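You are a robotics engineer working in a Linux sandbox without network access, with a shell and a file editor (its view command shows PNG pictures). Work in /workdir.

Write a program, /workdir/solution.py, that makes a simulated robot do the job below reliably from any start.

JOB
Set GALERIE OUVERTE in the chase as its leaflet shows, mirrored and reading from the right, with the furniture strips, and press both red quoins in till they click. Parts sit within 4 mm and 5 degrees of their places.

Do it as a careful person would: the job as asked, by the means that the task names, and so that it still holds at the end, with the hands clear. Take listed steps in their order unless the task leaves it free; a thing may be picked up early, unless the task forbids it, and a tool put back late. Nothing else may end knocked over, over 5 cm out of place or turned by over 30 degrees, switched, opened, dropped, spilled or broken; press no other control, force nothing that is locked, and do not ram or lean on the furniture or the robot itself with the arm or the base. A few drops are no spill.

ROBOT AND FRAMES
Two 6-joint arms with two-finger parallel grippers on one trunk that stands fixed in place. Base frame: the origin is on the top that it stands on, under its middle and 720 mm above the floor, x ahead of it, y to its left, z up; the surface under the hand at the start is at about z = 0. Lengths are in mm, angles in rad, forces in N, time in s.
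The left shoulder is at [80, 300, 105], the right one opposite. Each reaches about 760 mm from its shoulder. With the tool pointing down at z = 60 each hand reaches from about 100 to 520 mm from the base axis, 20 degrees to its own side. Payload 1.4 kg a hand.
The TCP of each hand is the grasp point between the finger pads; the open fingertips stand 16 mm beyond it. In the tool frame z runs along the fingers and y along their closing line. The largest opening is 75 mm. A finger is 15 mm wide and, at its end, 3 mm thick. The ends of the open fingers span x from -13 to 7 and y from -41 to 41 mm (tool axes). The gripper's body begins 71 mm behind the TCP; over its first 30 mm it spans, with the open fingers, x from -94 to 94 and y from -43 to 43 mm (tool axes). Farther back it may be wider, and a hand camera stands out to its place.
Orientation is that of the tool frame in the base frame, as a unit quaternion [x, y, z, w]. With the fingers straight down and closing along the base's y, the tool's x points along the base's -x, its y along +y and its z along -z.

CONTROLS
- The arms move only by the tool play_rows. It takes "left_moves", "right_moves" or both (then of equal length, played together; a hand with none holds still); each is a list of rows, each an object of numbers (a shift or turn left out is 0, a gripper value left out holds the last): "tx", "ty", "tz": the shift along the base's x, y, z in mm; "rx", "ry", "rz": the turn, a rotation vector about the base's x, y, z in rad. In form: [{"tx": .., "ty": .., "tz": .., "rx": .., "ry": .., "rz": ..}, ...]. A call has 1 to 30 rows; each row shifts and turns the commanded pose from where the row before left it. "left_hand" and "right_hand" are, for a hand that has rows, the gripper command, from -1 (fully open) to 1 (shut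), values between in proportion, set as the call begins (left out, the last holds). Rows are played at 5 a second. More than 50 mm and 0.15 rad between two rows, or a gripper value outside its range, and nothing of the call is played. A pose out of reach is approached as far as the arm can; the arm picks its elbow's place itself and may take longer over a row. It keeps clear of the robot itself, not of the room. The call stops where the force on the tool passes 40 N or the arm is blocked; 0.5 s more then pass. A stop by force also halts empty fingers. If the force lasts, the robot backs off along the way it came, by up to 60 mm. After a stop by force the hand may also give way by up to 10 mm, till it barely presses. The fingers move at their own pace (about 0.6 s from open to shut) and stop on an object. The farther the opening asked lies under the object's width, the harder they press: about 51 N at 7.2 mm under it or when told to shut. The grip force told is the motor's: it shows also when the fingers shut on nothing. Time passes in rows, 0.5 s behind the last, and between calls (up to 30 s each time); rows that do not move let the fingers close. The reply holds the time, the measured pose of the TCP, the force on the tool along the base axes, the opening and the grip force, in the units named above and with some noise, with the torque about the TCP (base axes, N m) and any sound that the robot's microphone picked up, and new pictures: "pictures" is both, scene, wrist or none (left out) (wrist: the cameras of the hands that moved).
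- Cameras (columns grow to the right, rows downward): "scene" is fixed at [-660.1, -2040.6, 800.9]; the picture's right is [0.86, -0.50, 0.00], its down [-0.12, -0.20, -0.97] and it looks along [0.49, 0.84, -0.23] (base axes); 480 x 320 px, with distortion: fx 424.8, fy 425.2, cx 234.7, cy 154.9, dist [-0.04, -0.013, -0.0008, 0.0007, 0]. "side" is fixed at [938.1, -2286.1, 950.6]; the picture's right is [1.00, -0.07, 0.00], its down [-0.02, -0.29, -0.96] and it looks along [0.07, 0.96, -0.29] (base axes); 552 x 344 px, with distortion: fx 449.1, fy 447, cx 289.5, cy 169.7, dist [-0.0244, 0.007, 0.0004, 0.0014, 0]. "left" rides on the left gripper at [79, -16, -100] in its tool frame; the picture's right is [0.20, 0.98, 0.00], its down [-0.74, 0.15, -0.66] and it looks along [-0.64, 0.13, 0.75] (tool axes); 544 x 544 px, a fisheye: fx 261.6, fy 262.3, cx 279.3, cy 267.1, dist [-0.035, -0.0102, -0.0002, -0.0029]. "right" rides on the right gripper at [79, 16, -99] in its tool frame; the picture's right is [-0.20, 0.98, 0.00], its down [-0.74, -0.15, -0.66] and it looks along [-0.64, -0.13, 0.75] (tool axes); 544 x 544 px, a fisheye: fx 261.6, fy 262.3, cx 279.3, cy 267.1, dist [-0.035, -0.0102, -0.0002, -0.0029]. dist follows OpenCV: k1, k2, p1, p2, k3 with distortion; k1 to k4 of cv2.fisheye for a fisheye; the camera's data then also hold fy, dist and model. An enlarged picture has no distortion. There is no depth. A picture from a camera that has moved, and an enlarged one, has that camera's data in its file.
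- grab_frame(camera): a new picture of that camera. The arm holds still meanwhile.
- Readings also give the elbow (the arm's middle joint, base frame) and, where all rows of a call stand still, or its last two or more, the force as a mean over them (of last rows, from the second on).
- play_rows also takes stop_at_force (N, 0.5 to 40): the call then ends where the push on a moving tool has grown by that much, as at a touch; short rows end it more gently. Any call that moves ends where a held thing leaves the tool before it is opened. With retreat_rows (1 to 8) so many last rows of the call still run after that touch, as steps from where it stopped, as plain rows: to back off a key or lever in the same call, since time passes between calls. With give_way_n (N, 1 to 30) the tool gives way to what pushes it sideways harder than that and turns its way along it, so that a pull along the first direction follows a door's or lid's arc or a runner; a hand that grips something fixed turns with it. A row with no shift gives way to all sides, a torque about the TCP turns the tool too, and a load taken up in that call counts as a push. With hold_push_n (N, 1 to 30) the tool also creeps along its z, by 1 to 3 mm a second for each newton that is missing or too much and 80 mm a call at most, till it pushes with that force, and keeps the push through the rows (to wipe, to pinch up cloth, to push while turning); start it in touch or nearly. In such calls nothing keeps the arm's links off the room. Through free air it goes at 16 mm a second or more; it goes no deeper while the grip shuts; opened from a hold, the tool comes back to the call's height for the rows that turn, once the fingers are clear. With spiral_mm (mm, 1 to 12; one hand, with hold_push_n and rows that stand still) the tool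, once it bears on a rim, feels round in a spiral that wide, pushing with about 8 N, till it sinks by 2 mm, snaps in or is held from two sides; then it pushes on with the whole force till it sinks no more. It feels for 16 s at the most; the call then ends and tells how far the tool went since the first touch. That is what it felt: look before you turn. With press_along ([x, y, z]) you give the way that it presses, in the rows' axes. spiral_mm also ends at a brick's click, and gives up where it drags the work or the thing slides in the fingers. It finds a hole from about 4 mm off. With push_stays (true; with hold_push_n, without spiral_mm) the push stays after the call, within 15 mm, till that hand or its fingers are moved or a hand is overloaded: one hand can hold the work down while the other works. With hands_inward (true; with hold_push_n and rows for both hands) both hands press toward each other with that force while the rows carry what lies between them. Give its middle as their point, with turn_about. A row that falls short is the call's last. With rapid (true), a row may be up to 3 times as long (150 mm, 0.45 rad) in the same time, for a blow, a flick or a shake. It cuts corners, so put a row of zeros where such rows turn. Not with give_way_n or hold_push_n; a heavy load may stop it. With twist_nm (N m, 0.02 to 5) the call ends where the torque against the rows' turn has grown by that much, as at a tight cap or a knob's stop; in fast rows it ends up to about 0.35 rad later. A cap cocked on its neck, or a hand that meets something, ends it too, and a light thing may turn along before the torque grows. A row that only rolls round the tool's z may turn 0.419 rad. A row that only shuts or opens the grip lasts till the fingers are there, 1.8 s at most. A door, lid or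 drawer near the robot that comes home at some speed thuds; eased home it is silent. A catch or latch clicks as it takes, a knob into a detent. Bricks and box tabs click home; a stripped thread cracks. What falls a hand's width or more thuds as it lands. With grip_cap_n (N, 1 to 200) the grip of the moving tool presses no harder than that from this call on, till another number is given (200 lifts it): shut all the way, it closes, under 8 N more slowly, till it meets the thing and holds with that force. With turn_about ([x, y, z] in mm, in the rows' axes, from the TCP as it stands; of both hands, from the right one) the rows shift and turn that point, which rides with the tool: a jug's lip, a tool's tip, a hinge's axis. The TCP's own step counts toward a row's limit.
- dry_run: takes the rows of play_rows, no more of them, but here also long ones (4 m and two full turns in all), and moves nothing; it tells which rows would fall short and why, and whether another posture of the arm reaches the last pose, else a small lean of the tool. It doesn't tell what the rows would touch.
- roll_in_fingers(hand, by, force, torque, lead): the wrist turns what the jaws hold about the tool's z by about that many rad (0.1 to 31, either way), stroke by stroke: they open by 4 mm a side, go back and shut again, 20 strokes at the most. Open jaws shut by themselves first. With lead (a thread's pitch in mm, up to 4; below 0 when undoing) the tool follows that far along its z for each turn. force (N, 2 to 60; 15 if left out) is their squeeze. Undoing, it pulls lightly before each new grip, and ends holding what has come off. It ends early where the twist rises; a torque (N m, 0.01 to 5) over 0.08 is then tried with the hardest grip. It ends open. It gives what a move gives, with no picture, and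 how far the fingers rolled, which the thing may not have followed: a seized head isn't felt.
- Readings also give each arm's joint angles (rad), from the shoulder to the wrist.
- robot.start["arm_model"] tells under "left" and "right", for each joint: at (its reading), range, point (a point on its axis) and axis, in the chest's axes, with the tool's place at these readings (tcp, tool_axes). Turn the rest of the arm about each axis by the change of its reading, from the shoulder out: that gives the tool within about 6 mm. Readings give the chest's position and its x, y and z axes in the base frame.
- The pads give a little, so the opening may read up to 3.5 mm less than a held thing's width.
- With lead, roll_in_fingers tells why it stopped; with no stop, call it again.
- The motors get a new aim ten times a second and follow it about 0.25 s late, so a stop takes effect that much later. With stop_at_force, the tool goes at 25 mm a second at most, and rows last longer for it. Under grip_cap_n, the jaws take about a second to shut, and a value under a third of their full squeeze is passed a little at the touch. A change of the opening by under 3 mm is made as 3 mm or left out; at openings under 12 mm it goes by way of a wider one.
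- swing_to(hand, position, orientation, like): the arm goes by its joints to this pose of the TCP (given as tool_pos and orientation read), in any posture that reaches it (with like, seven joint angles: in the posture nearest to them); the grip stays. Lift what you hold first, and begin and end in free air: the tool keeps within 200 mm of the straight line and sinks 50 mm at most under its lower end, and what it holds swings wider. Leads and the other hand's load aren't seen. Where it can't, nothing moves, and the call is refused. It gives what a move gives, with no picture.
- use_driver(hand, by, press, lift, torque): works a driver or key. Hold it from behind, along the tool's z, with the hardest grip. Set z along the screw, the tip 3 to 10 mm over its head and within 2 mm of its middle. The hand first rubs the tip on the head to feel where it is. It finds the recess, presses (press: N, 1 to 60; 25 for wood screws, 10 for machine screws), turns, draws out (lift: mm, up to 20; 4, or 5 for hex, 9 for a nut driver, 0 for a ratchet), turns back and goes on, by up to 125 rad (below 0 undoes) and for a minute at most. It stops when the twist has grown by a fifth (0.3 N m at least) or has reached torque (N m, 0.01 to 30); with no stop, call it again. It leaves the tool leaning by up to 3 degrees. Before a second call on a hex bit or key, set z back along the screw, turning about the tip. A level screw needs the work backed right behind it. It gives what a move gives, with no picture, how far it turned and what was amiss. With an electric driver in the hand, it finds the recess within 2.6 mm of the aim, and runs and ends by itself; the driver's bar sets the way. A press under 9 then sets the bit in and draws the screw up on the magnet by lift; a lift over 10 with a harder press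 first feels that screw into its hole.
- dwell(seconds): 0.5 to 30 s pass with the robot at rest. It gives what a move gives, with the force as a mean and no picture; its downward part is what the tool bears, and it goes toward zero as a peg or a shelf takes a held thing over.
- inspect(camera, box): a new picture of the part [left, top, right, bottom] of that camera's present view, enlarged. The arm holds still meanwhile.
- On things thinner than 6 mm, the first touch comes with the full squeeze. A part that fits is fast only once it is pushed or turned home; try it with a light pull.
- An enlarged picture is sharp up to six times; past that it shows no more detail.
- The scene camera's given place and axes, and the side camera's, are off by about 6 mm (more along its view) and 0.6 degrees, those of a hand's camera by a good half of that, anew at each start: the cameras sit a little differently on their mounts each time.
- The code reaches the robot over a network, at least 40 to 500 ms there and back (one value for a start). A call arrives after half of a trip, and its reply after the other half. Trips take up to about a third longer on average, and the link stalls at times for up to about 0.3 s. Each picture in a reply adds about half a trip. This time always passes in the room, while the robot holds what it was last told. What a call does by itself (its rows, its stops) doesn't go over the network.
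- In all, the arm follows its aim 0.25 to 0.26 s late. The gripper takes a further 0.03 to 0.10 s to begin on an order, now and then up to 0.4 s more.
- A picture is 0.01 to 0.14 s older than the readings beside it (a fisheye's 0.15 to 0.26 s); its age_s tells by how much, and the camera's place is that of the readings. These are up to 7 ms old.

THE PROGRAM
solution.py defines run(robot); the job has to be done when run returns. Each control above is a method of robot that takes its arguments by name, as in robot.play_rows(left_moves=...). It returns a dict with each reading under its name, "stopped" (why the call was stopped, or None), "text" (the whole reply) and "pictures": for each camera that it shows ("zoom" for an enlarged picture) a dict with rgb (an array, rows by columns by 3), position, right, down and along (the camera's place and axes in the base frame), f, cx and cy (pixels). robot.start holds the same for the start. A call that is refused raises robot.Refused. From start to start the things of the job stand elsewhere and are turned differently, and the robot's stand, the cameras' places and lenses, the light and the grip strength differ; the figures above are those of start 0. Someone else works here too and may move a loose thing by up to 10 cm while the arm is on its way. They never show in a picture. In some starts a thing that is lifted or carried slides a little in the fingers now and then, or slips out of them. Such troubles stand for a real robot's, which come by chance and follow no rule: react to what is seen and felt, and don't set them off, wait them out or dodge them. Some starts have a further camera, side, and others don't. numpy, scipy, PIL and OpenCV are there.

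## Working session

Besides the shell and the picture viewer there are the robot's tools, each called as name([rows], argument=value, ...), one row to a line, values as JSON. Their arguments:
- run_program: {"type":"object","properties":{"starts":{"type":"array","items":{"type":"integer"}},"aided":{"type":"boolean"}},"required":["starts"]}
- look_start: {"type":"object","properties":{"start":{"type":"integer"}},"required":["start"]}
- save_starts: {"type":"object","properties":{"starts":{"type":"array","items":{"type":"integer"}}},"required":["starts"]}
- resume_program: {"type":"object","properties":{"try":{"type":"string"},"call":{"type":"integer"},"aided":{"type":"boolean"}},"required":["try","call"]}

Start 0 reads:
time_s: 0.0
left_tool_pos: [399.3, 296.2, 113.6]
left_orientation: [0.0, 1.0, -0.003, -0.007]
left_contact_force: [-0.1, -1.0, 0.0]
left_ft_torque: [-0.03, 0.0, -0.03]
left_grip_width: 74.9
left_gripper_force: 0.0
left_joint angles: [0.007, 0.449, 0.0, 1.321, 1.386, 1.564, 0.007]
left_elbow: [193.8, 299.1, 342.9]
right_tool_pos: [395.8, -296.5, 122.4]
right_orientation: [0.0, 1.0, 0.003, -0.019]
right_contact_force: [1.1, 0.6, 1.0]
right_ft_torque: [-0.01, 0.0, 0.0]
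right_grip_width: 74.9
right_gripper_force: 0.2
right_joint angles: [0.007, 0.463, 0.0, 1.272, 1.447, 1.566, 0.007]
right_elbow: [198.0, -299.1, 340.7]
chest position: [0.1, -0.1, 104.9]
chest axes: [[1.0, 0.0, 0.0], [0.0, 1.0, 0.0], [0.0, 0.0, 1.0]]
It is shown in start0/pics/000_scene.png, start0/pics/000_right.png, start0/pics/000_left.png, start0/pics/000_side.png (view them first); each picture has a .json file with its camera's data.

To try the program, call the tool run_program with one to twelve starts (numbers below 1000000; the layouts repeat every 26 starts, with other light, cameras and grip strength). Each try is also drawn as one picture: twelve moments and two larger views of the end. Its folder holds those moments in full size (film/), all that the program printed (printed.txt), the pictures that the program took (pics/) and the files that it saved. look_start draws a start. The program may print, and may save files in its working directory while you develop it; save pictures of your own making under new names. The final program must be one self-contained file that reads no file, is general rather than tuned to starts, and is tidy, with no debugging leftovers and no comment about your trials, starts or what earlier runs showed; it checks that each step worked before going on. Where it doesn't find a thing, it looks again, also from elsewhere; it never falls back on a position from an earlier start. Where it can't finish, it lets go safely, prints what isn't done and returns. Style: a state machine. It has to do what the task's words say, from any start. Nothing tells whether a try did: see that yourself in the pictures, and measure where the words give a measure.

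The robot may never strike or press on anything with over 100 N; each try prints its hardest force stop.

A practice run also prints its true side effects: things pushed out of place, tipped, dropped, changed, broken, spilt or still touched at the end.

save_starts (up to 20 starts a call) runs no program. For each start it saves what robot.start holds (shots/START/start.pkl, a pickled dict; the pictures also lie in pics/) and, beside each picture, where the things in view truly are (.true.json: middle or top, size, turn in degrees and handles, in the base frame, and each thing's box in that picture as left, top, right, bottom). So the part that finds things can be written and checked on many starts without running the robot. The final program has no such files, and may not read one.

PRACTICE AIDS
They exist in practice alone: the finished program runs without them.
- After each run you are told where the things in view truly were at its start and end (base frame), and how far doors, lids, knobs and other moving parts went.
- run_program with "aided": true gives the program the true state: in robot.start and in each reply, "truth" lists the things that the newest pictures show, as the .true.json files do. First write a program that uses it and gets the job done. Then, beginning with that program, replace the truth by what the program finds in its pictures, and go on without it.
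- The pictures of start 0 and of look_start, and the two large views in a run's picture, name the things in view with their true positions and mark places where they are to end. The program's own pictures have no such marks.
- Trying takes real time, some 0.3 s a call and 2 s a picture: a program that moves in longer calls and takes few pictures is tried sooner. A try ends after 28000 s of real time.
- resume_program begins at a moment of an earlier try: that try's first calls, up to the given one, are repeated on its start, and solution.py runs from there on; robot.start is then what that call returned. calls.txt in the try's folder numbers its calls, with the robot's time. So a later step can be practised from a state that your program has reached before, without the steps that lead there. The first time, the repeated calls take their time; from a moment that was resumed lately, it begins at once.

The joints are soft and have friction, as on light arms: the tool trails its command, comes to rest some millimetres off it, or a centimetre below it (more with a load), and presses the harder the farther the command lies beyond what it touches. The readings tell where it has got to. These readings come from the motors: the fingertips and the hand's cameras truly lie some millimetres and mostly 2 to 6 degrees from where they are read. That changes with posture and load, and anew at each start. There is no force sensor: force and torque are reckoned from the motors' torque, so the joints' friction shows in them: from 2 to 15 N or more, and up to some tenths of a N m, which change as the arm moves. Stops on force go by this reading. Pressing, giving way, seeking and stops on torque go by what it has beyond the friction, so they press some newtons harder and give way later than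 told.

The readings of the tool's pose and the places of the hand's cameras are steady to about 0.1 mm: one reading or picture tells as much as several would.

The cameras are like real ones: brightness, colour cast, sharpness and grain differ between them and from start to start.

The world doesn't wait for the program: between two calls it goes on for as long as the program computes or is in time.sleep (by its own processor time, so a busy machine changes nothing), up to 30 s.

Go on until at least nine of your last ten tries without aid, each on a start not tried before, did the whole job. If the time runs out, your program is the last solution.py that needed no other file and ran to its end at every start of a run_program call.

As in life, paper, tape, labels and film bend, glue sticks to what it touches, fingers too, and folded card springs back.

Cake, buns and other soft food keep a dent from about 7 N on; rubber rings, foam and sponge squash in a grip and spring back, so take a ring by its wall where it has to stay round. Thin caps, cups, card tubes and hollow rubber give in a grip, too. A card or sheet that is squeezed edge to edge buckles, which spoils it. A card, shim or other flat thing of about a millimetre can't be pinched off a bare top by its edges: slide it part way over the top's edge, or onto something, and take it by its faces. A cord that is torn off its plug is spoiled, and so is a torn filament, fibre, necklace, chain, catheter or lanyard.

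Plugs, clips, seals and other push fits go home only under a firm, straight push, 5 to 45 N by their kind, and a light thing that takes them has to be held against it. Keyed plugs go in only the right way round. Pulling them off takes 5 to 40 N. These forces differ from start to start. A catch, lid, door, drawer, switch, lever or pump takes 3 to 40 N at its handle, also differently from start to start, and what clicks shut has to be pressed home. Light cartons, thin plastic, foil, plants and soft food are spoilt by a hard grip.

```bash
cd /workdir; ls -laR . | head -50; cat start0/pics/*.json; nproc; free -g; python3 -V
```

```text
.:
total 16
drwxr-xr-x  4 agent agent 4096 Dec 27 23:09 .
drwxr-xr-x 22 root  root  4096 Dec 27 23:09 ..
drwxr-xr-x  2 agent agent 4096 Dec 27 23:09 pics
drwxr-xr-x  3 agent agent 4096 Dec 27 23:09 start0

./pics:
total 8
drwxr-xr-x 2 agent agent 4096 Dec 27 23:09 .
drwxr-xr-x 4 agent agent 4096 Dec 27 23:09 ..

./start0:
total 12
drwxr-xr-x 3 agent agent 4096 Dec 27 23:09 .
drwxr-xr-x 4 agent agent 4096 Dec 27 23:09 ..
drwxr-xr-x 2 agent agent 4096 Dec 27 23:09 pics

./start0/pics:
total 1472
drwxr-xr-x 2 agent agent   4096 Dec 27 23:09 .
drwxr-xr-x 3 agent agent   4096 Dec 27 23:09 ..
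-rw-r--r-- 1 agent agent    272 Jan  1  1970 000_left.json
-rw-r--r-- 1 agent agent 385108 Jan  1  1970 000_left.png
-rw-r--r-- 1 agent agent    276 Jan  1  1970 000_right.json
-rw-r--r-- 1 agent agent 460114 Jan  1  1970 000_right.png
-rw-r--r-- 1 agent agent    275 Jan  1  1970 000_scene.json
-rw-r--r-- 1 agent agent 288346 Jan  1  1970 000_scene.png
-rw-r--r-- 1 agent agent    274 Jan  1  1970 000_side.json
-rw-r--r-- 1 agent agent 338242 Jan  1  1970 000_side.png
{"position": [321.3, 281.3, 214.7], "right": [-0.203, 0.9792, -0.0043], "down": [0.7477, 0.1578, 0.645], "along": [0.6322, 0.1277, -0.7641], "f": 261.6, "cx": 279.3, "cy": 267.1, "fy": 262.3, "dist": [-0.035, -0.0102, -0.0002, -0.0029], "model": "fisheye", "age_s": 0.167}{"position": [322.3, -280.5, 224.9], "right": [0.2031, 0.9792, -0.0024], "down": [0.7631, -0.1568, 0.6269], "along": [0.6135, -0.1291, -0.7791], "f": 261.6, "cx": 279.3, "cy": 267.1, "fy": 262.3, "dist": [-0.035, -0.0102, -0.0002, -0.0029], "model": "fisheye", "age_s": 0.203}{"position": [-660.1, -2040.6, 800.9], "right": [0.8646, -0.5025, 0.0], "down": [-0.1153, -0.1983, -0.9733], "along": [0.4891, 0.8415, -0.2294], "f": 424.8, "cx": 234.7, "cy": 154.9, "fy": 425.2, "dist": [-0.04, -0.013, -0.0008, 0.0007, 0], "model": "radial", "age_s": 0.105}{"position": [938.1, -2286.1, 950.6], "right": [0.9975, -0.0711, 0.0], "down": [-0.0203, -0.2854, -0.9582], "along": [0.0682, 0.9558, -0.2861], "f": 449.1, "cx": 289.5, "cy": 169.7, "fy": 447.0, "dist": [-0.0244, 0.007, 0.0004, 0.0014, 0], "model": "radial", "age_s": 0.121}2
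               total        used        free      shared  buff/cache   available
Mem:               3           0           3           0           0           3
Swap:              0           0           0
Python 3.13.15
```

View /workdir/start0/pics/000_scene.png

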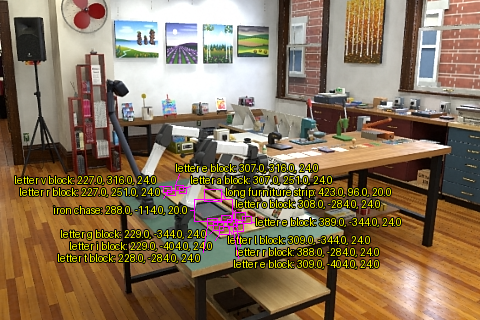

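View /workdir/start0/pics/000_right.png

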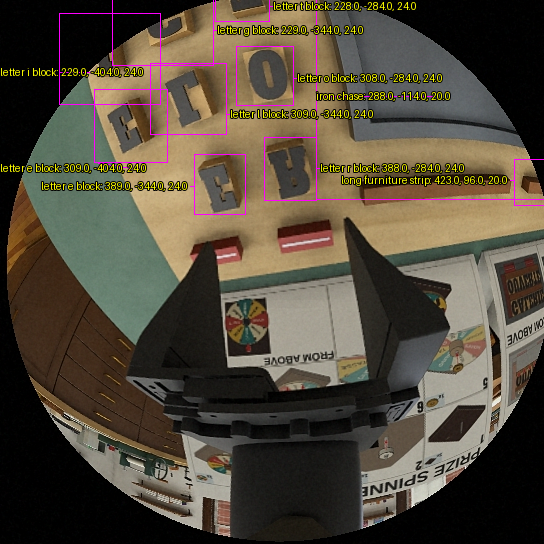

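View /workdir/start0/pics/000_left.png

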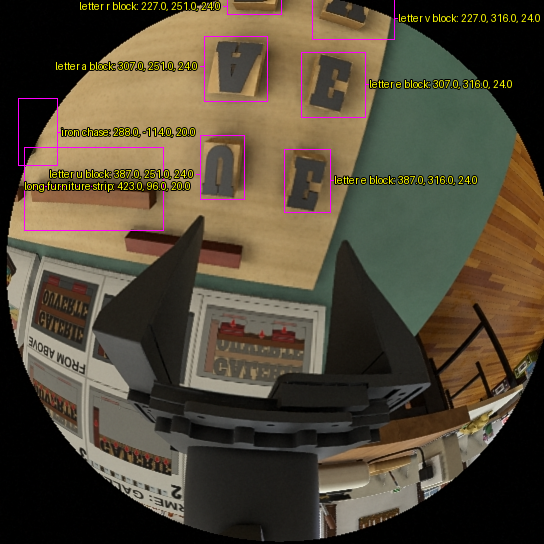

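View /workdir/start0/pics/000_side.png

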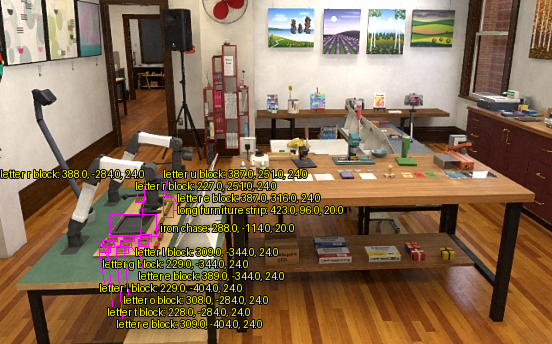

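save_starts(starts=[0,1,2,3,4,5,6,7,8,9,10,11,12,13,14,15,16,17,18,19])

```text
shots/0: start.pkl, pics/000_scene.true.json, pics/000_right.true.json, pics/000_left.true.json, pics/000_side.true.json
shots/1: start.pkl, pics/000_scene.true.json, pics/000_right.true.json, pics/000_left.true.json, pics/000_side.true.json
shots/2: start.pkl, pics/000_scene.true.json, pics/000_right.true.json, pics/000_left.true.json, pics/000_side.true.json
shots/3: start.pkl, pics/000_scene.true.json, pics/000_right.true.json, pics/000_left.true.json, pics/000_side.true.json
shots/4: start.pkl, pics/000_scene.true.json, pics/000_right.true.json, pics/000_left.true.json, pics/000_side.true.json
shots/5: start.pkl, pics/000_scene.true.json, pics/000_right.true.json, pics/000_left.true.json, pics/000_side.true.json
shots/6: start.pkl, pics/000_scene.true.json, pics/000_right.true.json, pics/000_left.true.json, pics/000_side.true.json
shots/7: start.pkl, pics/000_scene.true.json, pics/000_right.true.json, pics/000_left.true.json, pics/000_side.true.json
shots/8: start.pkl, pics/000_scene.true.json, pics/000_right.true.json, pics/000_left.true.json, pics/000_side.true.json
shots/9: start.pkl, pics/000_scene.true.json, pics/000_right.true.json, pics/000_left.true.json, pics/000_side.true.json
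shots/10: start.pkl, pics/000_scene.true.json, pics/000_right.true.json, pics/000_left.true.json, pics/000_side.true.json
shots/11: start.pkl, pics/000_scene.true.json, pics/000_right.true.json, pics/000_left.true.json, pics/000_side.true.json
shots/12: start.pkl, pics/000_scene.true.json, pics/000_right.true.json, pics/000_left.true.json, pics/000_side.true.json
shots/13: start.pkl, pics/000_scene.true.json, pics/000_right.true.json, pics/000_left.true.json, pics/000_side.true.json
shots/14: start.pkl, pics/000_scene.true.json, pics/000_right.true.json, pics/000_left.true.json, pics/000_side.true.json
shots/15: start.pkl, pics/000_scene.true.json, pics/000_right.true.json, pics/000_left.true.json, pics/000_side.true.json
shots/16: start.pkl, pics/000_scene.true.json, pics/000_right.true.json, pics/000_left.true.json, pics/000_side.true.json
shots/17: start.pkl, pics/000_scene.true.json, pics/000_right.true.json, pics/000_left.true.json, pics/000_side.true.json
shots/18: start.pkl, pics/000_scene.true.json, pics/000_right.true.json, pics/000_left.true.json, pics/000_side.true.json
shots/19: start.pkl, pics/000_scene.true.json, pics/000_right.true.json, pics/000_left.true.json, pics/000_side.true.json
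```

look_start(start=1)

```text
time_s: 0.0
left_tool_pos: [397.1, 296.5, 110.9]
left_orientation: [-0.001, 1.0, -0.003, -0.011]
left_contact_force: [-0.2, -0.4, 0.1]
left_ft_torque: [-0.01, 0.03, 0.02]
left_grip_width: 75.0
left_gripper_force: 0.0
left_joint angles: [0.007, 0.447, 0.0, 1.337, 1.379, 1.566, 0.009]
left_elbow: [193.9, 298.9, 342.8]
right_tool_pos: [398.3, -296.5, 117.7]
right_orientation: [0.0, 1.0, 0.003, -0.015]
right_contact_force: [-0.2, 0.5, -0.7]
right_ft_torque: [0.04, -0.02, -0.02]
right_grip_width: 75.0
right_gripper_force: 0.0
right_joint angles: [0.007, 0.463, 0.0, 1.288, 1.421, 1.566, 0.007]
right_elbow: [197.9, -298.9, 341.0]
chest position: [0.0, -0.0, 105.0]
chest axes: [[1.0, 0.0, 0.0], [0.0, 1.0, 0.0], [0.0, 0.0, 1.0]]
pictures: runs/002_start1/pics/000_scene.png, runs/002_start1/pics/000_right.png, runs/002_start1/pics/000_left.png, runs/002_start1/pics/000_side.png
```

```bash
cd /workdir; ls shots/0 shots/0/pics; for f in shots/0/pics/*.true.json; do echo $f; cat $f; echo; done; python3 -c "
import pickle
d=pickle.load(open('shots/0/start.pkl','rb'))
for k,v in d.items():
    if k=='pictures':
        for c,p in v.items(): print(c,{a:(b if a!='rgb' else b.shape) for a,b in p.items()})
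    else: print(k,v)
"
```

```text
shots/0:
pics
start.pkl

shots/0/pics:
000_left.json
000_left.png
000_left.true.json
000_right.json
000_right.png
000_right.true.json
000_scene.json
000_scene.png
000_scene.true.json
000_side.json
000_side.png
000_side.true.json
shots/0/pics/000_left.true.json
{"time_s": 0.0, "things": [{"name": "iron chase", "centre": [288.0, -114.0, 20.0], "size": [234.0, 168.0, 16.0], "yaw": -90.0, "tilt": 0, "foot_top_z": [12.0, 28.0], "box": [18, 98, 57, 165]}, {"name": "letter g block", "centre": [229.0, -344.0, 24.0], "size": [31.0, 42.0, 23.0], "yaw": -93.0, "tilt": 0, "foot_top_z": [12.0, 35.0]}, {"name": "letter a block", "centre": [307.0, 251.0, 24.0], "size": [33.0, 42.0, 23.0], "yaw": -90.0, "tilt": 0, "foot_top_z": [12.0, 35.0], "box": [204, 36, 267, 101]}, {"name": "letter l block", "centre": [309.0, -344.0, 24.0], "size": [26.0, 42.0, 23.0], "yaw": -87.0, "tilt": 0, "foot_top_z": [12.0, 35.0]}, {"name": "letter e block", "centre": [389.0, -344.0, 24.0], "size": [24.0, 42.0, 23.0], "yaw": -91.0, "tilt": 0, "foot_top_z": [12.0, 35.0]}, {"name": "letter r block", "centre": [227.0, 251.0, 24.0], "size": [30.0, 42.0, 23.0], "yaw": -88.0, "tilt": 0, "foot_top_z": [12.0, 35.0], "box": [227, -10, 281, 14]}, {"name": "letter i block", "centre": [229.0, -404.0, 24.0], "size": [18.0, 42.0, 23.0], "yaw": -92.0, "tilt": 0, "foot_top_z": [12.0, 35.0]}, {"name": "letter e block", "centre": [387.0, 316.0, 24.0], "size": [24.0, 42.0, 23.0], "yaw": -89.0, "tilt": 0, "foot_top_z": [12.0, 35.0], "box": [284, 149, 330, 212]}, {"name": "long furniture strip", "centre": [423.0, 96.0, 20.0], "size": [186.0, 17.0, 16.0], "yaw": -90.0, "tilt": 0, "foot_top_z": [12.0, 28.0], "box": [24, 147, 163, 230]}, {"name": "letter o block", "centre": [308.0, -284.0, 24.0],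 "size": [28.0, 42.0, 23.0], "yaw": -92.0, "tilt": 0, "foot_top_z": [12.0, 35.0]}, {"name": "letter u block", "centre": [387.0, 251.0, 24.0], "size": [26.0, 42.0, 23.0], "yaw": -89.0, "tilt": 0, "foot_top_z": [12.0, 35.0], "box": [200, 135, 244, 199]}, {"name": "letter v block", "centre": [227.0, 316.0, 24.0], "size": [30.0, 42.0, 23.0], "yaw": -93.0, "tilt": 0, "foot_top_z": [12.0, 35.0], "box": [312, -8, 394, 39]}, {"name": "letter e block", "centre": [307.0, 316.0, 24.0], "size": [24.0, 42.0, 23.0], "yaw": -90.0, "tilt": 0, "foot_top_z": [12.0, 35.0], "box": [301, 52, 365, 117]}, {"name": "letter r block", "centre": [388.0, -284.0, 24.0], "size": [30.0, 42.0, 23.0], "yaw": -87.0, "tilt": 0, "foot_top_z": [12.0, 35.0]}, {"name": "letter t block", "centre": [228.0, -284.0, 24.0], "size": [23.0, 42.0, 23.0], "yaw": -91.0, "tilt": 0, "foot_top_z": [12.0, 35.0]}, {"name": "letter e block", "centre": [309.0, -404.0, 24.0], "size": [24.0, 42.0, 23.0], "yaw": -88.0, "tilt": 0, "foot_top_z": [12.0, 35.0]}]}
shots/0/pics/000_right.true.json
{"time_s": 0.0, "things": [{"name": "iron chase", "centre": [288.0, -114.0, 20.0], "size": [234.0, 168.0, 16.0], "yaw": -90.0, "tilt": 0, "foot_top_z": [12.0, 28.0], "box": [316, -8, 549, 199]}, {"name": "letter g block", "centre": [229.0, -344.0, 24.0], "size": [31.0, 42.0, 23.0], "yaw": -93.0, "tilt": 0, "foot_top_z": [12.0, 35.0], "box": [112, -4, 213, 65]}, {"name": "letter a block", "centre": [307.0, 251.0, 24.0], "size": [33.0, 42.0, 23.0], "yaw": -90.0, "tilt": 0, "foot_top_z": [12.0, 35.0]}, {"name": "letter l block", "centre": [309.0, -344.0, 24.0], "size": [26.0, 42.0, 23.0], "yaw": -87.0, "tilt": 0, "foot_top_z": [12.0, 35.0], "box": [150, 63, 226, 134]}, {"name": "letter e block", "centre": [389.0, -344.0, 24.0], "size": [24.0, 42.0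, 23.0], "yaw": -91.0, "tilt": 0, "foot_top_z": [12.0, 35.0], "box": [194, 154, 245, 214]}, {"name": "letter r block", "centre": [227.0, 251.0, 24.0], "size": [30.0, 42.0, 23.0], "yaw": -88.0, "tilt": 0, "foot_top_z": [12.0, 35.0]}, {"name": "letter i block", "centre": [229.0, -404.0, 24.0], "size": [18.0, 42.0, 23.0], "yaw": -92.0, "tilt": 0, "foot_top_z": [12.0, 35.0], "box": [59, 13, 160, 104]}, {"name": "letter e block", "centre": [387.0, 316.0, 24.0], "size": [24.0, 42.0, 23.0], "yaw": -89.0, "tilt": 0, "foot_top_z": [12.0, 35.0]}, {"name": "long furniture strip", "centre": [423.0, 96.0, 20.0], "size": [186.0, 17.0, 16.0], "yaw": -90.0, "tilt": 0, "foot_top_z": [12.0, 28.0], "box": [514, 159, 550, 205]}, {"name": "letter o block", "centre": [308.0, -284.0, 24.0], "size": [28.0, 42.0, 23.0], "yaw": -92.0, "tilt": 0, "foot_top_z": [12.0, 35.0], "box": [236, 46, 293, 105]}, {"name": "letter u block", "centre": [387.0, 251.0, 24.0], "size": [26.0, 42.0, 23.0], "yaw": -89.0, "tilt": 0, "foot_top_z": [12.0, 35.0]}, {"name": "letter v block", "centre": [227.0, 316.0, 24.0], "size": [30.0, 42.0, 23.0], "yaw": -93.0, "tilt": 0, "foot_top_z": [12.0, 35.0]}, {"name": "letter e block", "centre": [307.0, 316.0, 24.0], "size": [24.0, 42.0, 23.0], "yaw": -90.0, "tilt": 0, "foot_top_z": [12.0, 35.0]}, {"name": "letter r block", "centre": [388.0, -284.0, 24.0], "size": [30.0, 42.0, 23.0], "yaw": -87.0, "tilt": 0, "foot_top_z": [12.0, 35.0], "box": [264, 137, 316, 200]}, {"name": "letter t block", "centre": [228.0, -284.0, 24.0], "size": [23.0, 42.0, 23.0], "yaw": -91.0, "tilt": 0, "foot_top_z": [12.0, 35.0], "box": [215, -9, 269, 21]}, {"name": "letter e block", "centre": [309.0, -404.0, 24.0], "size": [24.0, 42.0, 23.0], "yaw": -88.0, "tilt": 0, "foot_top_z": [12.0, 35.0], "box": [94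, 89, 167, 162]}]}
shots/0/pics/000_scene.true.json
{"time_s": 0.0, "things": [{"name": "iron chase", "centre": [288.0, -114.0, 20.0], "size": [234.0, 168.0, 16.0], "yaw": -90.0, "tilt": 0, "foot_top_z": [12.0, 28.0], "box": [194, 199, 232, 221]}, {"name": "letter g block", "centre": [229.0, -344.0, 24.0], "size": [31.0, 42.0, 23.0], "yaw": -93.0, "tilt": 0, "foot_top_z": [12.0, 35.0], "box": [213, 222, 223, 230]}, {"name": "letter a block", "centre": [307.0, 251.0, 24.0], "size": [33.0, 42.0, 23.0], "yaw": -90.0, "tilt": 0, "foot_top_z": [12.0, 35.0], "box": [179, 187, 186, 193]}, {"name": "letter l block", "centre": [309.0, -344.0, 24.0], "size": [26.0, 42.0, 23.0], "yaw": -87.0, "tilt": 0, "foot_top_z": [12.0, 35.0], "box": [227, 219, 237, 226]}, {"name": "letter e block", "centre": [389.0, -344.0, 24.0], "size": [24.0, 42.0, 23.0], "yaw": -91.0, "tilt": 0, "foot_top_z": [12.0, 35.0], "box": [242, 216, 251, 223]}, {"name": "letter r block", "centre": [227.0, 251.0, 24.0], "size": [30.0, 42.0, 23.0], "yaw": -88.0, "tilt": 0, "foot_top_z": [12.0, 35.0], "box": [167, 190, 175, 195]}, {"name": "letter i block", "centre": [229.0, -404.0, 24.0], "size": [18.0, 42.0, 23.0], "yaw": -92.0, "tilt": 0, "foot_top_z": [12.0, 35.0], "box": [219, 226, 229, 234]}, {"name": "letter e block", "centre": [387.0, 316.0, 24.0], "size": [24.0, 42.0, 23.0], "yaw": -89.0, "tilt": 0, "foot_top_z": [12.0, 35.0]}, {"name": "long furniture strip", "centre": [423.0, 96.0, 20.0], "size": [186.0, 17.0, 16.0], "yaw": -90.0, "tilt": 0, "foot_top_z": [12.0, 28.0], "box": [204, 189, 221, 201]}, {"name": "letter o block", "centre": [308.0, -284.0, 24.0], "size": [28.0, 42.0, 23.0], "yaw": -92.0, "tilt": 0, "foot_top_z": [12.0, 35.0], "box": [221, 215, 231, 222]}, {"name": "letter u block", "centre": [387.0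, 251.0, 24.0], "size": [26.0, 42.0, 23.0], "yaw": -89.0, "tilt": 0, "foot_top_z": [12.0, 35.0]}, {"name": "letter v block", "centre": [227.0, 316.0, 24.0], "size": [30.0, 42.0, 23.0], "yaw": -93.0, "tilt": 0, "foot_top_z": [12.0, 35.0], "box": [163, 186, 171, 192]}, {"name": "letter e block", "centre": [307.0, 316.0, 24.0], "size": [24.0, 42.0, 23.0], "yaw": -90.0, "tilt": 0, "foot_top_z": [12.0, 35.0], "box": [175, 185, 183, 190]}, {"name": "letter r block", "centre": [388.0, -284.0, 24.0], "size": [30.0, 42.0, 23.0], "yaw": -87.0, "tilt": 0, "foot_top_z": [12.0, 35.0], "box": [235, 212, 245, 220]}, {"name": "letter t block", "centre": [228.0, -284.0, 24.0], "size": [23.0, 42.0, 23.0], "yaw": -91.0, "tilt": 0, "foot_top_z": [12.0, 35.0], "box": [207, 218, 217, 225]}, {"name": "letter e block", "centre": [309.0, -404.0, 24.0], "size": [24.0, 42.0, 23.0], "yaw": -88.0, "tilt": 0, "foot_top_z": [12.0, 35.0], "box": [233, 223, 243, 231]}]}
shots/0/pics/000_side.true.json
{"time_s": 0.0, "things": [{"name": "iron chase", "centre": [288.0, -114.0, 20.0], "size": [234.0, 168.0, 16.0], "yaw": -90.0, "tilt": 0, "foot_top_z": [12.0, 28.0], "box": [110, 214, 156, 236]}, {"name": "letter g block", "centre": [229.0, -344.0, 24.0], "size": [31.0, 42.0, 23.0], "yaw": -93.0, "tilt": 0, "foot_top_z": [12.0, 35.0], "box": [102, 240, 114, 247]}, {"name": "letter a block", "centre": [307.0, 251.0, 24.0], "size": [33.0, 42.0, 23.0], "yaw": -90.0, "tilt": 0, "foot_top_z": [12.0, 35.0]}, {"name": "letter l block", "centre": [309.0, -344.0, 24.0], "size": [26.0, 42.0, 23.0], "yaw": -87.0, "tilt": 0, "foot_top_z": [12.0, 35.0], "box": [120, 240, 131, 247]}, {"name": "letter e block", "centre": [389.0, -344.0, 24.0], "size": [24.0, 42.0, 23.0], "yaw": -91.0, "tilt": 0, "foot_top_z": [12.0, 35.0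], "box": [138, 239, 148, 246]}, {"name": "letter r block", "centre": [227.0, 251.0, 24.0], "size": [30.0, 42.0, 23.0], "yaw": -88.0, "tilt": 0, "foot_top_z": [12.0, 35.0], "box": [135, 197, 144, 202]}, {"name": "letter i block", "centre": [229.0, -404.0, 24.0], "size": [18.0, 42.0, 23.0], "yaw": -92.0, "tilt": 0, "foot_top_z": [12.0, 35.0], "box": [99, 246, 110, 252]}, {"name": "letter e block", "centre": [387.0, 316.0, 24.0], "size": [24.0, 42.0, 23.0], "yaw": -89.0, "tilt": 0, "foot_top_z": [12.0, 35.0], "box": [165, 193, 173, 197]}, {"name": "long furniture strip", "centre": [423.0, 96.0, 20.0], "size": [186.0, 17.0, 16.0], "yaw": -90.0, "tilt": 0, "foot_top_z": [12.0, 28.0], "box": [163, 201, 173, 217]}, {"name": "letter o block", "centre": [308.0, -284.0, 24.0], "size": [28.0, 42.0, 23.0], "yaw": -92.0, "tilt": 0, "foot_top_z": [12.0, 35.0], "box": [123, 235, 134, 241]}, {"name": "letter u block", "centre": [387.0, 251.0, 24.0], "size": [26.0, 42.0, 23.0], "yaw": -89.0, "tilt": 0, "foot_top_z": [12.0, 35.0], "box": [163, 196, 171, 201]}, {"name": "letter v block", "centre": [227.0, 316.0, 24.0], "size": [30.0, 42.0, 23.0], "yaw": -93.0, "tilt": 0, "foot_top_z": [12.0, 35.0]}, {"name": "letter e block", "centre": [307.0, 316.0, 24.0], "size": [24.0, 42.0, 23.0], "yaw": -90.0, "tilt": 0, "foot_top_z": [12.0, 35.0]}, {"name": "letter r block", "centre": [388.0, -284.0, 24.0], "size": [30.0, 42.0, 23.0], "yaw": -87.0, "tilt": 0, "foot_top_z": [12.0, 35.0], "box": [140, 234, 151, 241]}, {"name": "letter t block", "centre": [228.0, -284.0, 24.0], "size": [23.0, 42.0, 23.0], "yaw": -91.0, "tilt": 0, "foot_top_z": [12.0, 35.0], "box": [107, 235, 117, 241]}, {"name": "letter e block", "centre": [309.0, -404.0, 24.0], "size": [24.0, 42.0, 23.0], "yaw": -88.0, "tilt": 0, "foot_top_z":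 [12.0, 35.0], "box": [116, 246, 128, 253]}]}
stopped None
text time_s: 0.0
left_tool_pos: [399.3, 296.2, 113.6]
left_orientation: [0.0, 1.0, -0.003, -0.007]
left_contact_force: [-0.1, -1.0, 0.0]
left_ft_torque: [-0.03, 0.0, -0.03]
left_grip_width: 74.9
left_gripper_force: 0.0
left_joint angles: [0.007, 0.449, 0.0, 1.321, 1.386, 1.564, 0.007]
left_elbow: [193.8, 299.1, 342.9]
right_tool_pos: [395.8, -296.5, 122.4]
right_orientation: [0.0, 1.0, 0.003, -0.019]
right_contact_force: [1.1, 0.6, 1.0]
right_ft_torque: [-0.01, 0.0, 0.0]
right_grip_width: 74.9
right_gripper_force: 0.2
right_joint angles: [0.007, 0.463, 0.0, 1.272, 1.447, 1.566, 0.007]
right_elbow: [198.0, -299.1, 340.7]
chest position: [0.1, -0.1, 104.9]
chest axes: [[1.0, 0.0, 0.0], [0.0, 1.0, 0.0], [0.0, 0.0, 1.0]]
time_s 0.0
left_tool_pos [399.3, 296.2, 113.6]
left_orientation [0.0, 1.0, -0.003, -0.007]
left_contact_force [-0.1, -1.0, 0.0]
left_ft_torque [-0.03, 0.0, -0.03]
left_grip_width 74.9
left_gripper_force 0.0
left_joint angles [0.007, 0.449, 0.0, 1.321, 1.386, 1.564, 0.007]
left_elbow [193.8, 299.1, 342.9]
right_tool_pos [395.8, -296.5, 122.4]
right_orientation [0.0, 1.0, 0.003, -0.019]
right_contact_force [1.1, 0.6, 1.0]
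right_ft_torque [-0.01, 0.0, 0.0]
right_grip_width 74.9
right_gripper_force 0.2
right_joint angles [0.007, 0.463, 0.0, 1.272, 1.447, 1.566, 0.007]
right_elbow [198.0, -299.1, 340.7]
chest position [0.1, -0.1, 104.9]
chest axes [[1.0, 0.0, 0.0], [0.0, 1.0, 0.0], [0.0, 0.0, 1.0]]
scene {'position': array([ -660.1, -2040.6,   800.9]), 'right': array([ 0.8646, -0.5025,  0.    ]), 'down': array([-0.1153, -0.1983, -0.9733]), 'along': array([ 0.4891,  0.8415, -0.2294]), 'f': 424.8, 'cx': 234.7, 'cy': 154.9, 'fy': 425.2, 'dist': array([-0.04  , -0.013 , -0.0008,  0.0007,  0.    ]), 'model': 'radial', 'age_s': 0.105, 'rgb': (320, 480, 3)}
right {'position': array([ 322.3, -280.5,  224.9]), 'right': array([ 0.2031,  0.9792, -0.0024]), 'down': array([ 0.7631, -0.1568,  0.6269]), 'along': array([ 0.6135, -0.1291, -0.7791]), 'f': 261.6, 'cx': 279.3, 'cy': 267.1, 'fy': 262.3, 'dist': array([-0.035 , -0.0102, -0.0002, -0.0029]), 'model': 'fisheye', 'age_s': 0.203, 'rgb': (544, 544, 3)}
left {'position': array([321.3, 281.3, 214.7]), 'right': array([-0.203 ,  0.9792, -0.0043]), 'down': array([0.7477, 0.1578, 0.645 ]), 'along': array([ 0.6322,  0.1277, -0.7641]), 'f': 261.6, 'cx': 279.3, 'cy': 267.1, 'fy': 262.3, 'dist': array([-0.035 , -0.0102, -0.0002, -0.0029]), 'model': 'fisheye', 'age_s': 0.167, 'rgb': (544, 544, 3)}
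side {'position': array([  938.1, -2286.1,   950.6]), 'right': array([ 0.9975, -0.0711,  0.    ]), 'down': array([-0.0203, -0.2854, -0.9582]), 'along': array([ 0.0682,  0.9558, -0.2861]), 'f': 449.1, 'cx': 289.5, 'cy': 169.7, 'fy': 447.0, 'dist': array([-0.0244,  0.007 ,  0.0004,  0.0014,  0.    ]), 'model': 'radial', 'age_s': 0.121, 'rgb': (344, 552, 3)}
arm_model {'left': {'at': [0.00698, 0.44855, 0.0, 1.32191, 1.38579, 1.56347, 0.00681], 'range': [[-2.58309, 3.01942], [-1.53589, 2.05949], [0.0, 0.0], [0.03491, 3.05433], [-1.53589, 1.53589], [0.03491, 3.10669], [-2.05949, 2.05949]], 'point': [[60.0, 300.0, -40.9], [80.0, 299.8, 0.0], [80.0, 299.8, 0.0], [194.5, 299.0, 237.9], [446.5, 297.3, 248.2], [484.9, 297.0, 173.6], [444.9, 297.1, 138.9]], 'axis': [[0.0, 0.0, -1.0], [0.007, 1.0, 0.0], [0.0, 0.0, 0.0], [0.007, 1.0, 0.0], [0.007, 1.0, 0.0], [0.9999, -0.007, -0.0146], [0.0147, 0.0073, 0.9999]], 'slides': [False, False, False, False, False, False, False], 'tcp': [399.0, 296.1, 8.5], 'tool_axes': [[-0.9999, 0.0001, 0.0147], [0.0, 1.0, -0.0073], [-0.0147, -0.0073, -0.9999]]}, 'right': {'at': [0.00628, 0.46251, 0.0, 1.272, 1.44618, 1.56504, 0.00646], 'range': [[-2.58309, 3.01942], [-1.53589, 2.05949], [0.0, 0.0], [0.03491, 3.05433], [-1.53589, 1.53589], [0.03491, 3.10669], [-2.05949, 2.05949]], 'point': [[60.0, -300.0, -40.9], [80.0, -299.8, 0.0], [80.0, -299.8, 0.0], [197.8, -299.1, 236.3], [449.3, -297.5, 255.6], [485.9, -297.3, 180.1], [445.0, -297.4, 146.4]], 'axis': [[0.0, 0.0, 1.0], [-0.0063, 1.0, 0.0], [0.0, 0.0, 0.0], [-0.0063, 1.0, 0.0], [-0.0063, 1.0, 0.0], [-0.9992, -0.0063, 0.039], [-0.039, 0.0056, -0.9992]], 'slides': [False, False, False, False, False, False, False], 'tcp': [395.9, -296.6, 17.2], 'tool_axes': [[-0.9992, 0.0001, 0.039], [0.0003, 1.0, 0.0055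], [-0.039, 0.0056, -0.9992]]}}
```

View /workdir/runs/002_start1/pics/000_right.png

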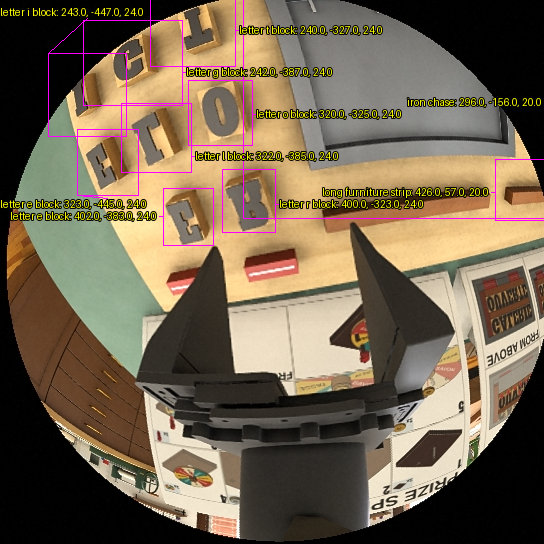

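View /workdir/runs/002_start1/pics/000_left.png

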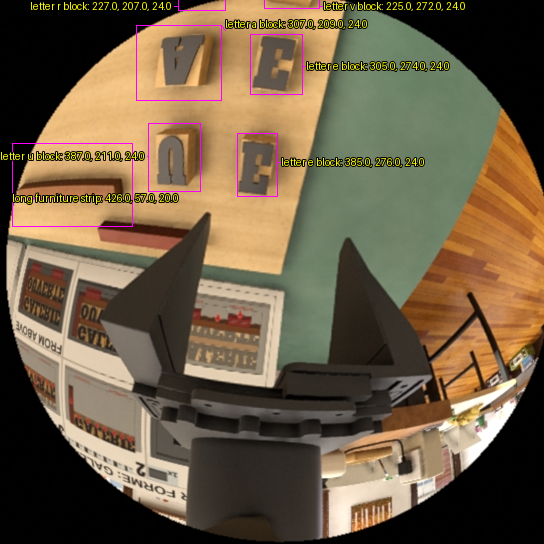

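save_starts(starts=[20,21,22,23,24,25,26,27])

```text
shots/20: start.pkl, pics/000_scene.true.json, pics/000_right.true.json, pics/000_left.true.json, pics/000_side.true.json
shots/21: start.pkl, pics/000_scene.true.json, pics/000_right.true.json, pics/000_left.true.json, pics/000_side.true.json
shots/22: start.pkl, pics/000_scene.true.json, pics/000_right.true.json, pics/000_left.true.json, pics/000_side.true.json
shots/23: start.pkl, pics/000_scene.true.json, pics/000_right.true.json, pics/000_left.true.json, pics/000_side.true.json
shots/24: start.pkl, pics/000_scene.true.json, pics/000_right.true.json, pics/000_left.true.json, pics/000_side.true.json
shots/25: start.pkl, pics/000_scene.true.json, pics/000_right.true.json, pics/000_left.true.json, pics/000_side.true.json
shots/26: start.pkl, pics/000_scene.true.json, pics/000_right.true.json, pics/000_left.true.json, pics/000_side.true.json
shots/27: start.pkl, pics/000_scene.true.json, pics/000_right.true.json, pics/000_left.true.json, pics/000_side.true.json
```

```bash
cd /workdir; python3 -c "
import json,glob
for s in range(20):
    t=json.load(open(f'shots/{s}/pics/000_scene.true.json'))['things']
    print(s,len(t),' | '.join('%s %d,%d,%d'%(x['name'].replace('letter ','').replace(' block',''),x['centre'][0],x['centre'][1],x['yaw']) for x in t))
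"
```

```text
0 16 iron chase 288,-114,-90 | g 229,-344,-93 | a 307,251,-90 | l 309,-344,-87 | e 389,-344,-91 | r 227,251,-88 | i 229,-404,-92 | e 387,316,-89 | long furniture strip 423,96,-90 | o 308,-284,-92 | u 387,251,-89 | v 227,316,-93 | e 307,316,-90 | r 388,-284,-87 | t 228,-284,-91 | e 309,-404,-88
1 16 iron chase 296,-156,-89 | g 242,-387,-92 | a 307,209,-89 | l 322,-385,-86 | e 402,-383,-90 | r 227,207,-87 | i 243,-447,-91 | e 385,276,-88 | long furniture strip 426,57,-89 | o 320,-325,-91 | u 387,211,-88 | v 225,272,-92 | e 305,274,-89 | r 400,-323,-86 | t 240,-327,-90 | e 323,-445,-87
2 16 iron chase 291,-131,-87 | g 242,-363,-90 | a 295,235,-87 | l 321,-360,-84 | e 401,-356,-88 | r 215,231,-85 | i 244,-423,-89 | e 372,303,-86 | long furniture strip 417,85,-87 | o 319,-300,-89 | u 375,238,-86 | v 212,296,-90 | e 292,300,-87 | r 399,-296,-84 | t 239,-303,-88 | e 324,-420,-85
3 16 iron chase 278,-143,-90 | g 219,-373,-93 | a 296,222,-90 | l 299,-373,-87 | e 379,-372,-91 | r 216,222,-88 | i 219,-433,-92 | e 376,288,-89 | long furniture strip 412,68,-90 | o 299,-313,-92 | u 376,223,-89 | v 216,287,-93 | e 296,287,-90 | r 379,-312,-87 | t 219,-313,-91 | e 299,-433,-88
4 16 iron chase 281,-136,-90 | g 220,-365,-93 | a 303,229,-90 | l 300,-366,-87 | e 380,-366,-91 | r 223,230,-88 | i 220,-425,-92 | e 383,294,-89 | long furniture strip 417,74,-90 | o 300,-306,-92 | u 383,229,-89 | v 223,295,-93 | e 303,294,-90 | r 380,-306,-87 | t 220,-305,-91 | e 300,-426,-88
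5 16 iron chase 292,-121,-88 | g 239,-352,-91 | a 300,245,-88 | l 319,-350,-85 | e 399,-347,-89 | r 220,242,-86 | i 241,-412,-90 | e 378,312,-87 | long furniture strip 420,94,-88 | o 317,-290,-90 | u 380,247,-87 | v 218,307,-91 | e 298,310,-88 | r 397,-287,-85 | t 237,-292,-89 | e 321,-410,-86
6 16 iron chase 292,-149,-89 | g 237,-381,-92 | a 305,216,-89 | l 317,-379,-86 | e 397,-377,-90 | r 225,214,-87 | i 238,-441,-91 | e 383,283,-88 | long furniture strip 423,63,-89 | o 316,-319,-91 | u 385,218,-88 | v 223,279,-92 | e 303,281,-89 | r 396,-317,-86 | t 236,-321,-90 | e 318,-439,-87
7 16 iron chase 273,-148,-92 | g 204,-375,-95 | a 308,216,-92 | l 284,-379,-89 | e 364,-382,-93 | r 228,219,-90 | i 202,-435,-94 | e 390,278,-91 | long furniture strip 417,56,-92 | o 287,-319,-94 | u 388,213,-91 | v 231,284,-95 | e 311,281,-92 | r 366,-322,-89 | t 207,-316,-93 | e 282,-439,-90
8 16 iron chase 297,-139,-88 | g 243,-371,-91 | a 306,227,-88 | l 323,-368,-85 | e 403,-366,-89 | r 226,224,-86 | i 245,-430,-90 | e 384,294,-87 | long furniture strip 425,75,-88 | o 322,-308,-90 | u 386,229,-87 | v 224,289,-91 | e 304,292,-88 | r 402,-306,-85 | t 242,-311,-89 | e 325,-428,-86
9 16 iron chase 302,-130,-90 | g 242,-360,-93 | a 321,235,-90 | l 322,-360,-87 | e 402,-360,-91 | r 241,235,-88 | i 242,-420,-92 | e 401,300,-89 | long furniture strip 436,80,-90 | o 322,-300,-92 | u 401,235,-89 | v 241,300,-93 | e 321,300,-90 | r 402,-300,-87 | t 242,-300,-91 | e 322,-420,-88
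10 16 iron chase 302,-146,-90 | g 244,-377,-93 | a 319,219,-90 | l 324,-376,-87 | e 404,-375,-91 | r 239,218,-88 | i 244,-437,-92 | e 398,285,-89 | long furniture strip 435,65,-90 | o 323,-316,-92 | u 399,220,-89 | v 238,283,-93 | e 318,284,-90 | r 403,-315,-87 | t 243,-317,-91 | e 324,-436,-88
11 16 iron chase 292,-124,-88 | g 239,-355,-91 | a 302,242,-88 | l 319,-353,-85 | e 399,-351,-89 | r 222,240,-86 | i 241,-415,-90 | e 380,309,-87 | long furniture strip 421,90,-88 | o 317,-293,-90 | u 382,244,-87 | v 220,305,-91 | e 300,307,-88 | r 397,-291,-85 | t 237,-295,-89 | e 321,-413,-86
12 16 iron chase 276,-151,-92 | g 208,-379,-95 | a 308,213,-92 | l 288,-382,-89 | e 368,-384,-93 | r 228,216,-90 | i 206,-439,-94 | e 390,275,-91 | long furniture strip 417,54,-92 | o 290,-322,-94 | u 387,210,-91 | v 230,281,-95 | e 310,278,-92 | r 370,-324,-89 | t 210,-319,-93 | e 286,-442,-90
13 16 iron chase 297,-119,-88 | g 243,-351,-91 | a 306,246,-88 | l 323,-349,-85 | e 403,-346,-89 | r 226,244,-86 | i 245,-411,-90 | e 384,313,-87 | long furniture strip 425,94,-88 | o 321,-289,-90 | u 386,248,-87 | v 224,309,-91 | e 304,311,-88 | r 401,-287,-85 | t 241,-291,-89 | e 325,-409,-86
14 16 iron chase 291,-143,-90 | g 232,-373,-93 | a 309,222,-90 | l 312,-373,-87 | e 392,-372,-91 | r 229,222,-88 | i 232,-433,-92 | e 389,288,-89 | long furniture strip 425,68,-90 | o 311,-313,-92 | u 389,223,-89 | v 229,287,-93 | e 309,287,-90 | r 391,-312,-87 | t 231,-313,-91 | e 312,-433,-88
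15 16 iron chase 293,-127,-91 | g 230,-356,-94 | a 317,238,-91 | l 310,-357,-88 | e 390,-358,-92 | r 237,239,-89 | i 229,-416,-93 | e 398,302,-90 | long furniture strip 430,82,-91 | o 311,-297,-93 | u 397,237,-90 | v 238,304,-94 | e 318,303,-91 | r 391,-298,-88 | t 231,-296,-92 | e 309,-417,-89
16 16 iron chase 288,-153,-89 | g 234,-384,-92 | a 300,213,-89 | l 314,-382,-86 | e 394,-380,-90 | r 220,211,-87 | i 235,-444,-91 | e 378,280,-88 | long furniture strip 419,60,-89 | o 312,-322,-91 | u 380,215,-88 | v 219,276,-92 | e 299,278,-89 | r 392,-320,-86 | t 232,-324,-90 | e 315,-442,-87
17 16 iron chase 294,-155,-91 | g 232,-384,-94 | a 318,210,-91 | l 312,-385,-88 | e 392,-386,-92 | r 238,211,-89 | i 231,-444,-93 | e 399,274,-90 | long furniture strip 432,54,-91 | o 312,-325,-93 | u 398,209,-90 | v 239,276,-94 | e 319,275,-91 | r 392,-326,-88 | t 232,-324,-92 | e 311,-445,-89
18 16 iron chase 286,-113,-88 | g 235,-346,-91 | a 293,252,-88 | l 315,-343,-85 | e 395,-340,-89 | r 213,249,-86 | i 237,-406,-90 | e 370,320,-87 | long furniture strip 413,101,-88 | o 313,-283,-90 | u 373,255,-87 | v 210,314,-91 | e 290,317,-88 | r 393,-280,-85 | t 233,-286,-89 | e 317,-403,-86
19 16 iron chase 282,-143,-91 | g 217,-372,-94 | a 309,222,-91 | l 297,-373,-88 | e 377,-375,-92 | r 229,223,-89 | i 216,-432,-93 | e 390,285,-90 | long furniture strip 421,64,-91 | o 299,-313,-93 | u 389,220,-90 | v 230,288,-94 | e 310,287,-91 | r 379,-315,-88 | t 219,-312,-92 | e 296,-433,-89
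```

```bash
cd /workdir; python3 -c "
import json,glob,os
import numpy as np
ref=None
for s in range(28):
    t=json.load(open(f'shots/{s}/pics/000_scene.true.json'))['things']
    P=np.array([x['centre'][:2] for x in t])
    if ref is None: ref=P
    a=ref-ref.mean(0); b=P-P.mean(0)
    th=np.arctan2((a[:,0]*b[:,1]-a[:,1]*b[:,0]).sum(),(a*b).sum())
    R=np.array([[np.cos(th),-np.sin(th)],[np.sin(th),np.cos(th)]])
    print(s,P[0],round(np.degrees(th),2),np.abs(a@R.T-b).max().round(1),t[0]['foot_top_z'],os.path.exists(f'shots/{s}/pics/000_side.png'))
"
cat > solution.py <<'EOF'
import numpy as np, os, pickle
from scipy.spatial.transform import Rotation as Rot

DOWN = Rot.from_quat([0,1,0,0])
def run(robot):
    print(os.getcwd(), os.listdir('.'))
    print(robot.start.keys())
    if 'truth' in robot.start:
        for t in robot.start['truth']: print(t)
    st = robot.start
    cmd = {h:(np.array(st[h+'_tool_pos'],float), Rot.from_quat(st[h+'_orientation'])) for h in ('left','right')}
    def go(h, p, R, **kw):
        p0,R0 = cmd[h]
        d = np.array(p,float)-p0; rv=(R*R0.inv()).as_rotvec()
        n = int(max(np.ceil(np.linalg.norm(d)/30), np.ceil(np.linalg.norm(rv)/0.12),1))
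        row = dict(zip(['tx','ty','tz','rx','ry','rz'], map(float,np.r_[d,rv]/n)))
        r = robot.play_rows(**{h+'_moves':[row]*n+[{}]}, **kw)
        cmd[h]=(np.array(p,float),R)
        print(h,p,r['text'])
        return r
    def tilt(deg): return Rot.from_euler('y',deg,degrees=True)*DOWN
    go('left',[420,200,160],DOWN); robot.grab_frame(camera='left')
    go('left',[480,120,140],DOWN); robot.grab_frame(camera='left')
    robot.inspect(camera='left',box=[100,150,460,400])
    go('left',[450,20,130],DOWN); robot.grab_frame(camera='left')
    robot.inspect(camera='left',box=[100,150,460,400])
    go('left',[400,296,130],DOWN)
    go('right',[300,-114,150],tilt(20)); robot.grab_frame(camera='right')
    robot.inspect(camera='right',box=[100,20,460,300])
    go('right',[380,-114,200],tilt(20)); robot.grab_frame(camera='right')
    go('right',[450,-300,100],DOWN); robot.grab_frame(camera='right')
    robot.inspect(camera='right',box=[150,100,400,300])
EOF
```

```text
0 [ 288. -114.] 0.0 0.0 [12.0, 28.0] True
1 [ 296. -156.] 1.29 0.6 [12.0, 28.0] True
2 [ 291. -131.] 2.4 0.8 [12.0, 28.0] True
3 [ 278. -143.] 0.13 0.7 [12.0, 28.0] True
4 [ 281. -136.] -0.42 0.5 [12.0, 28.0] True
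5 [ 292. -121.] 1.68 0.7 [12.0, 28.0] True
6 [ 292. -149.] 1.05 0.7 [12.0, 28.0] True
7 [ 273. -148.] -2.44 0.9 [12.0, 28.0] True
8 [ 297. -139.] 1.53 0.9 [12.0, 28.0] True
9 [ 302. -130.] -0.05 0.8 [12.0, 28.0] True
10 [ 302. -146.] 0.34 0.5 [12.0, 28.0] True
11 [ 292. -124.] 1.49 0.8 [12.0, 28.0] True
12 [ 276. -151.] -2.05 1.0 [12.0, 28.0] True
13 [ 297. -119.] 1.5 0.8 [12.0, 28.0] True
14 [ 291. -143.] 0.11 0.5 [12.0, 28.0] True
15 [ 293. -127.] -0.83 0.8 [12.0, 28.0] True
16 [ 288. -153.] 1.17 0.6 [12.0, 28.0] True
17 [ 294. -155.] -0.77 0.6 [12.0, 28.0] True
18 [ 286. -113.] 2.0 0.9 [12.0, 28.0] True
19 [ 282. -143.] -1.26 1.0 [12.0, 28.0] True
20 [ 287. -115.] -1.27 0.8 [12.0, 28.0] True
21 [ 282. -156.] -0.51 0.5 [12.0, 28.0] True
22 [ 273. -146.] -1.58 0.7 [12.0, 28.0] True
23 [ 278. -140.] -0.28 0.6 [12.0, 28.0] True
24 [ 274. -115.] -1.34 0.7 [12.0, 28.0] True
25 [ 282. -117.] -2.48 0.8 [12.0, 28.0] True
26 [ 288. -114.] 0.0 0.0 [12.0, 28.0] True
27 [ 296. -156.] 1.29 0.6 [12.0, 28.0] True
```

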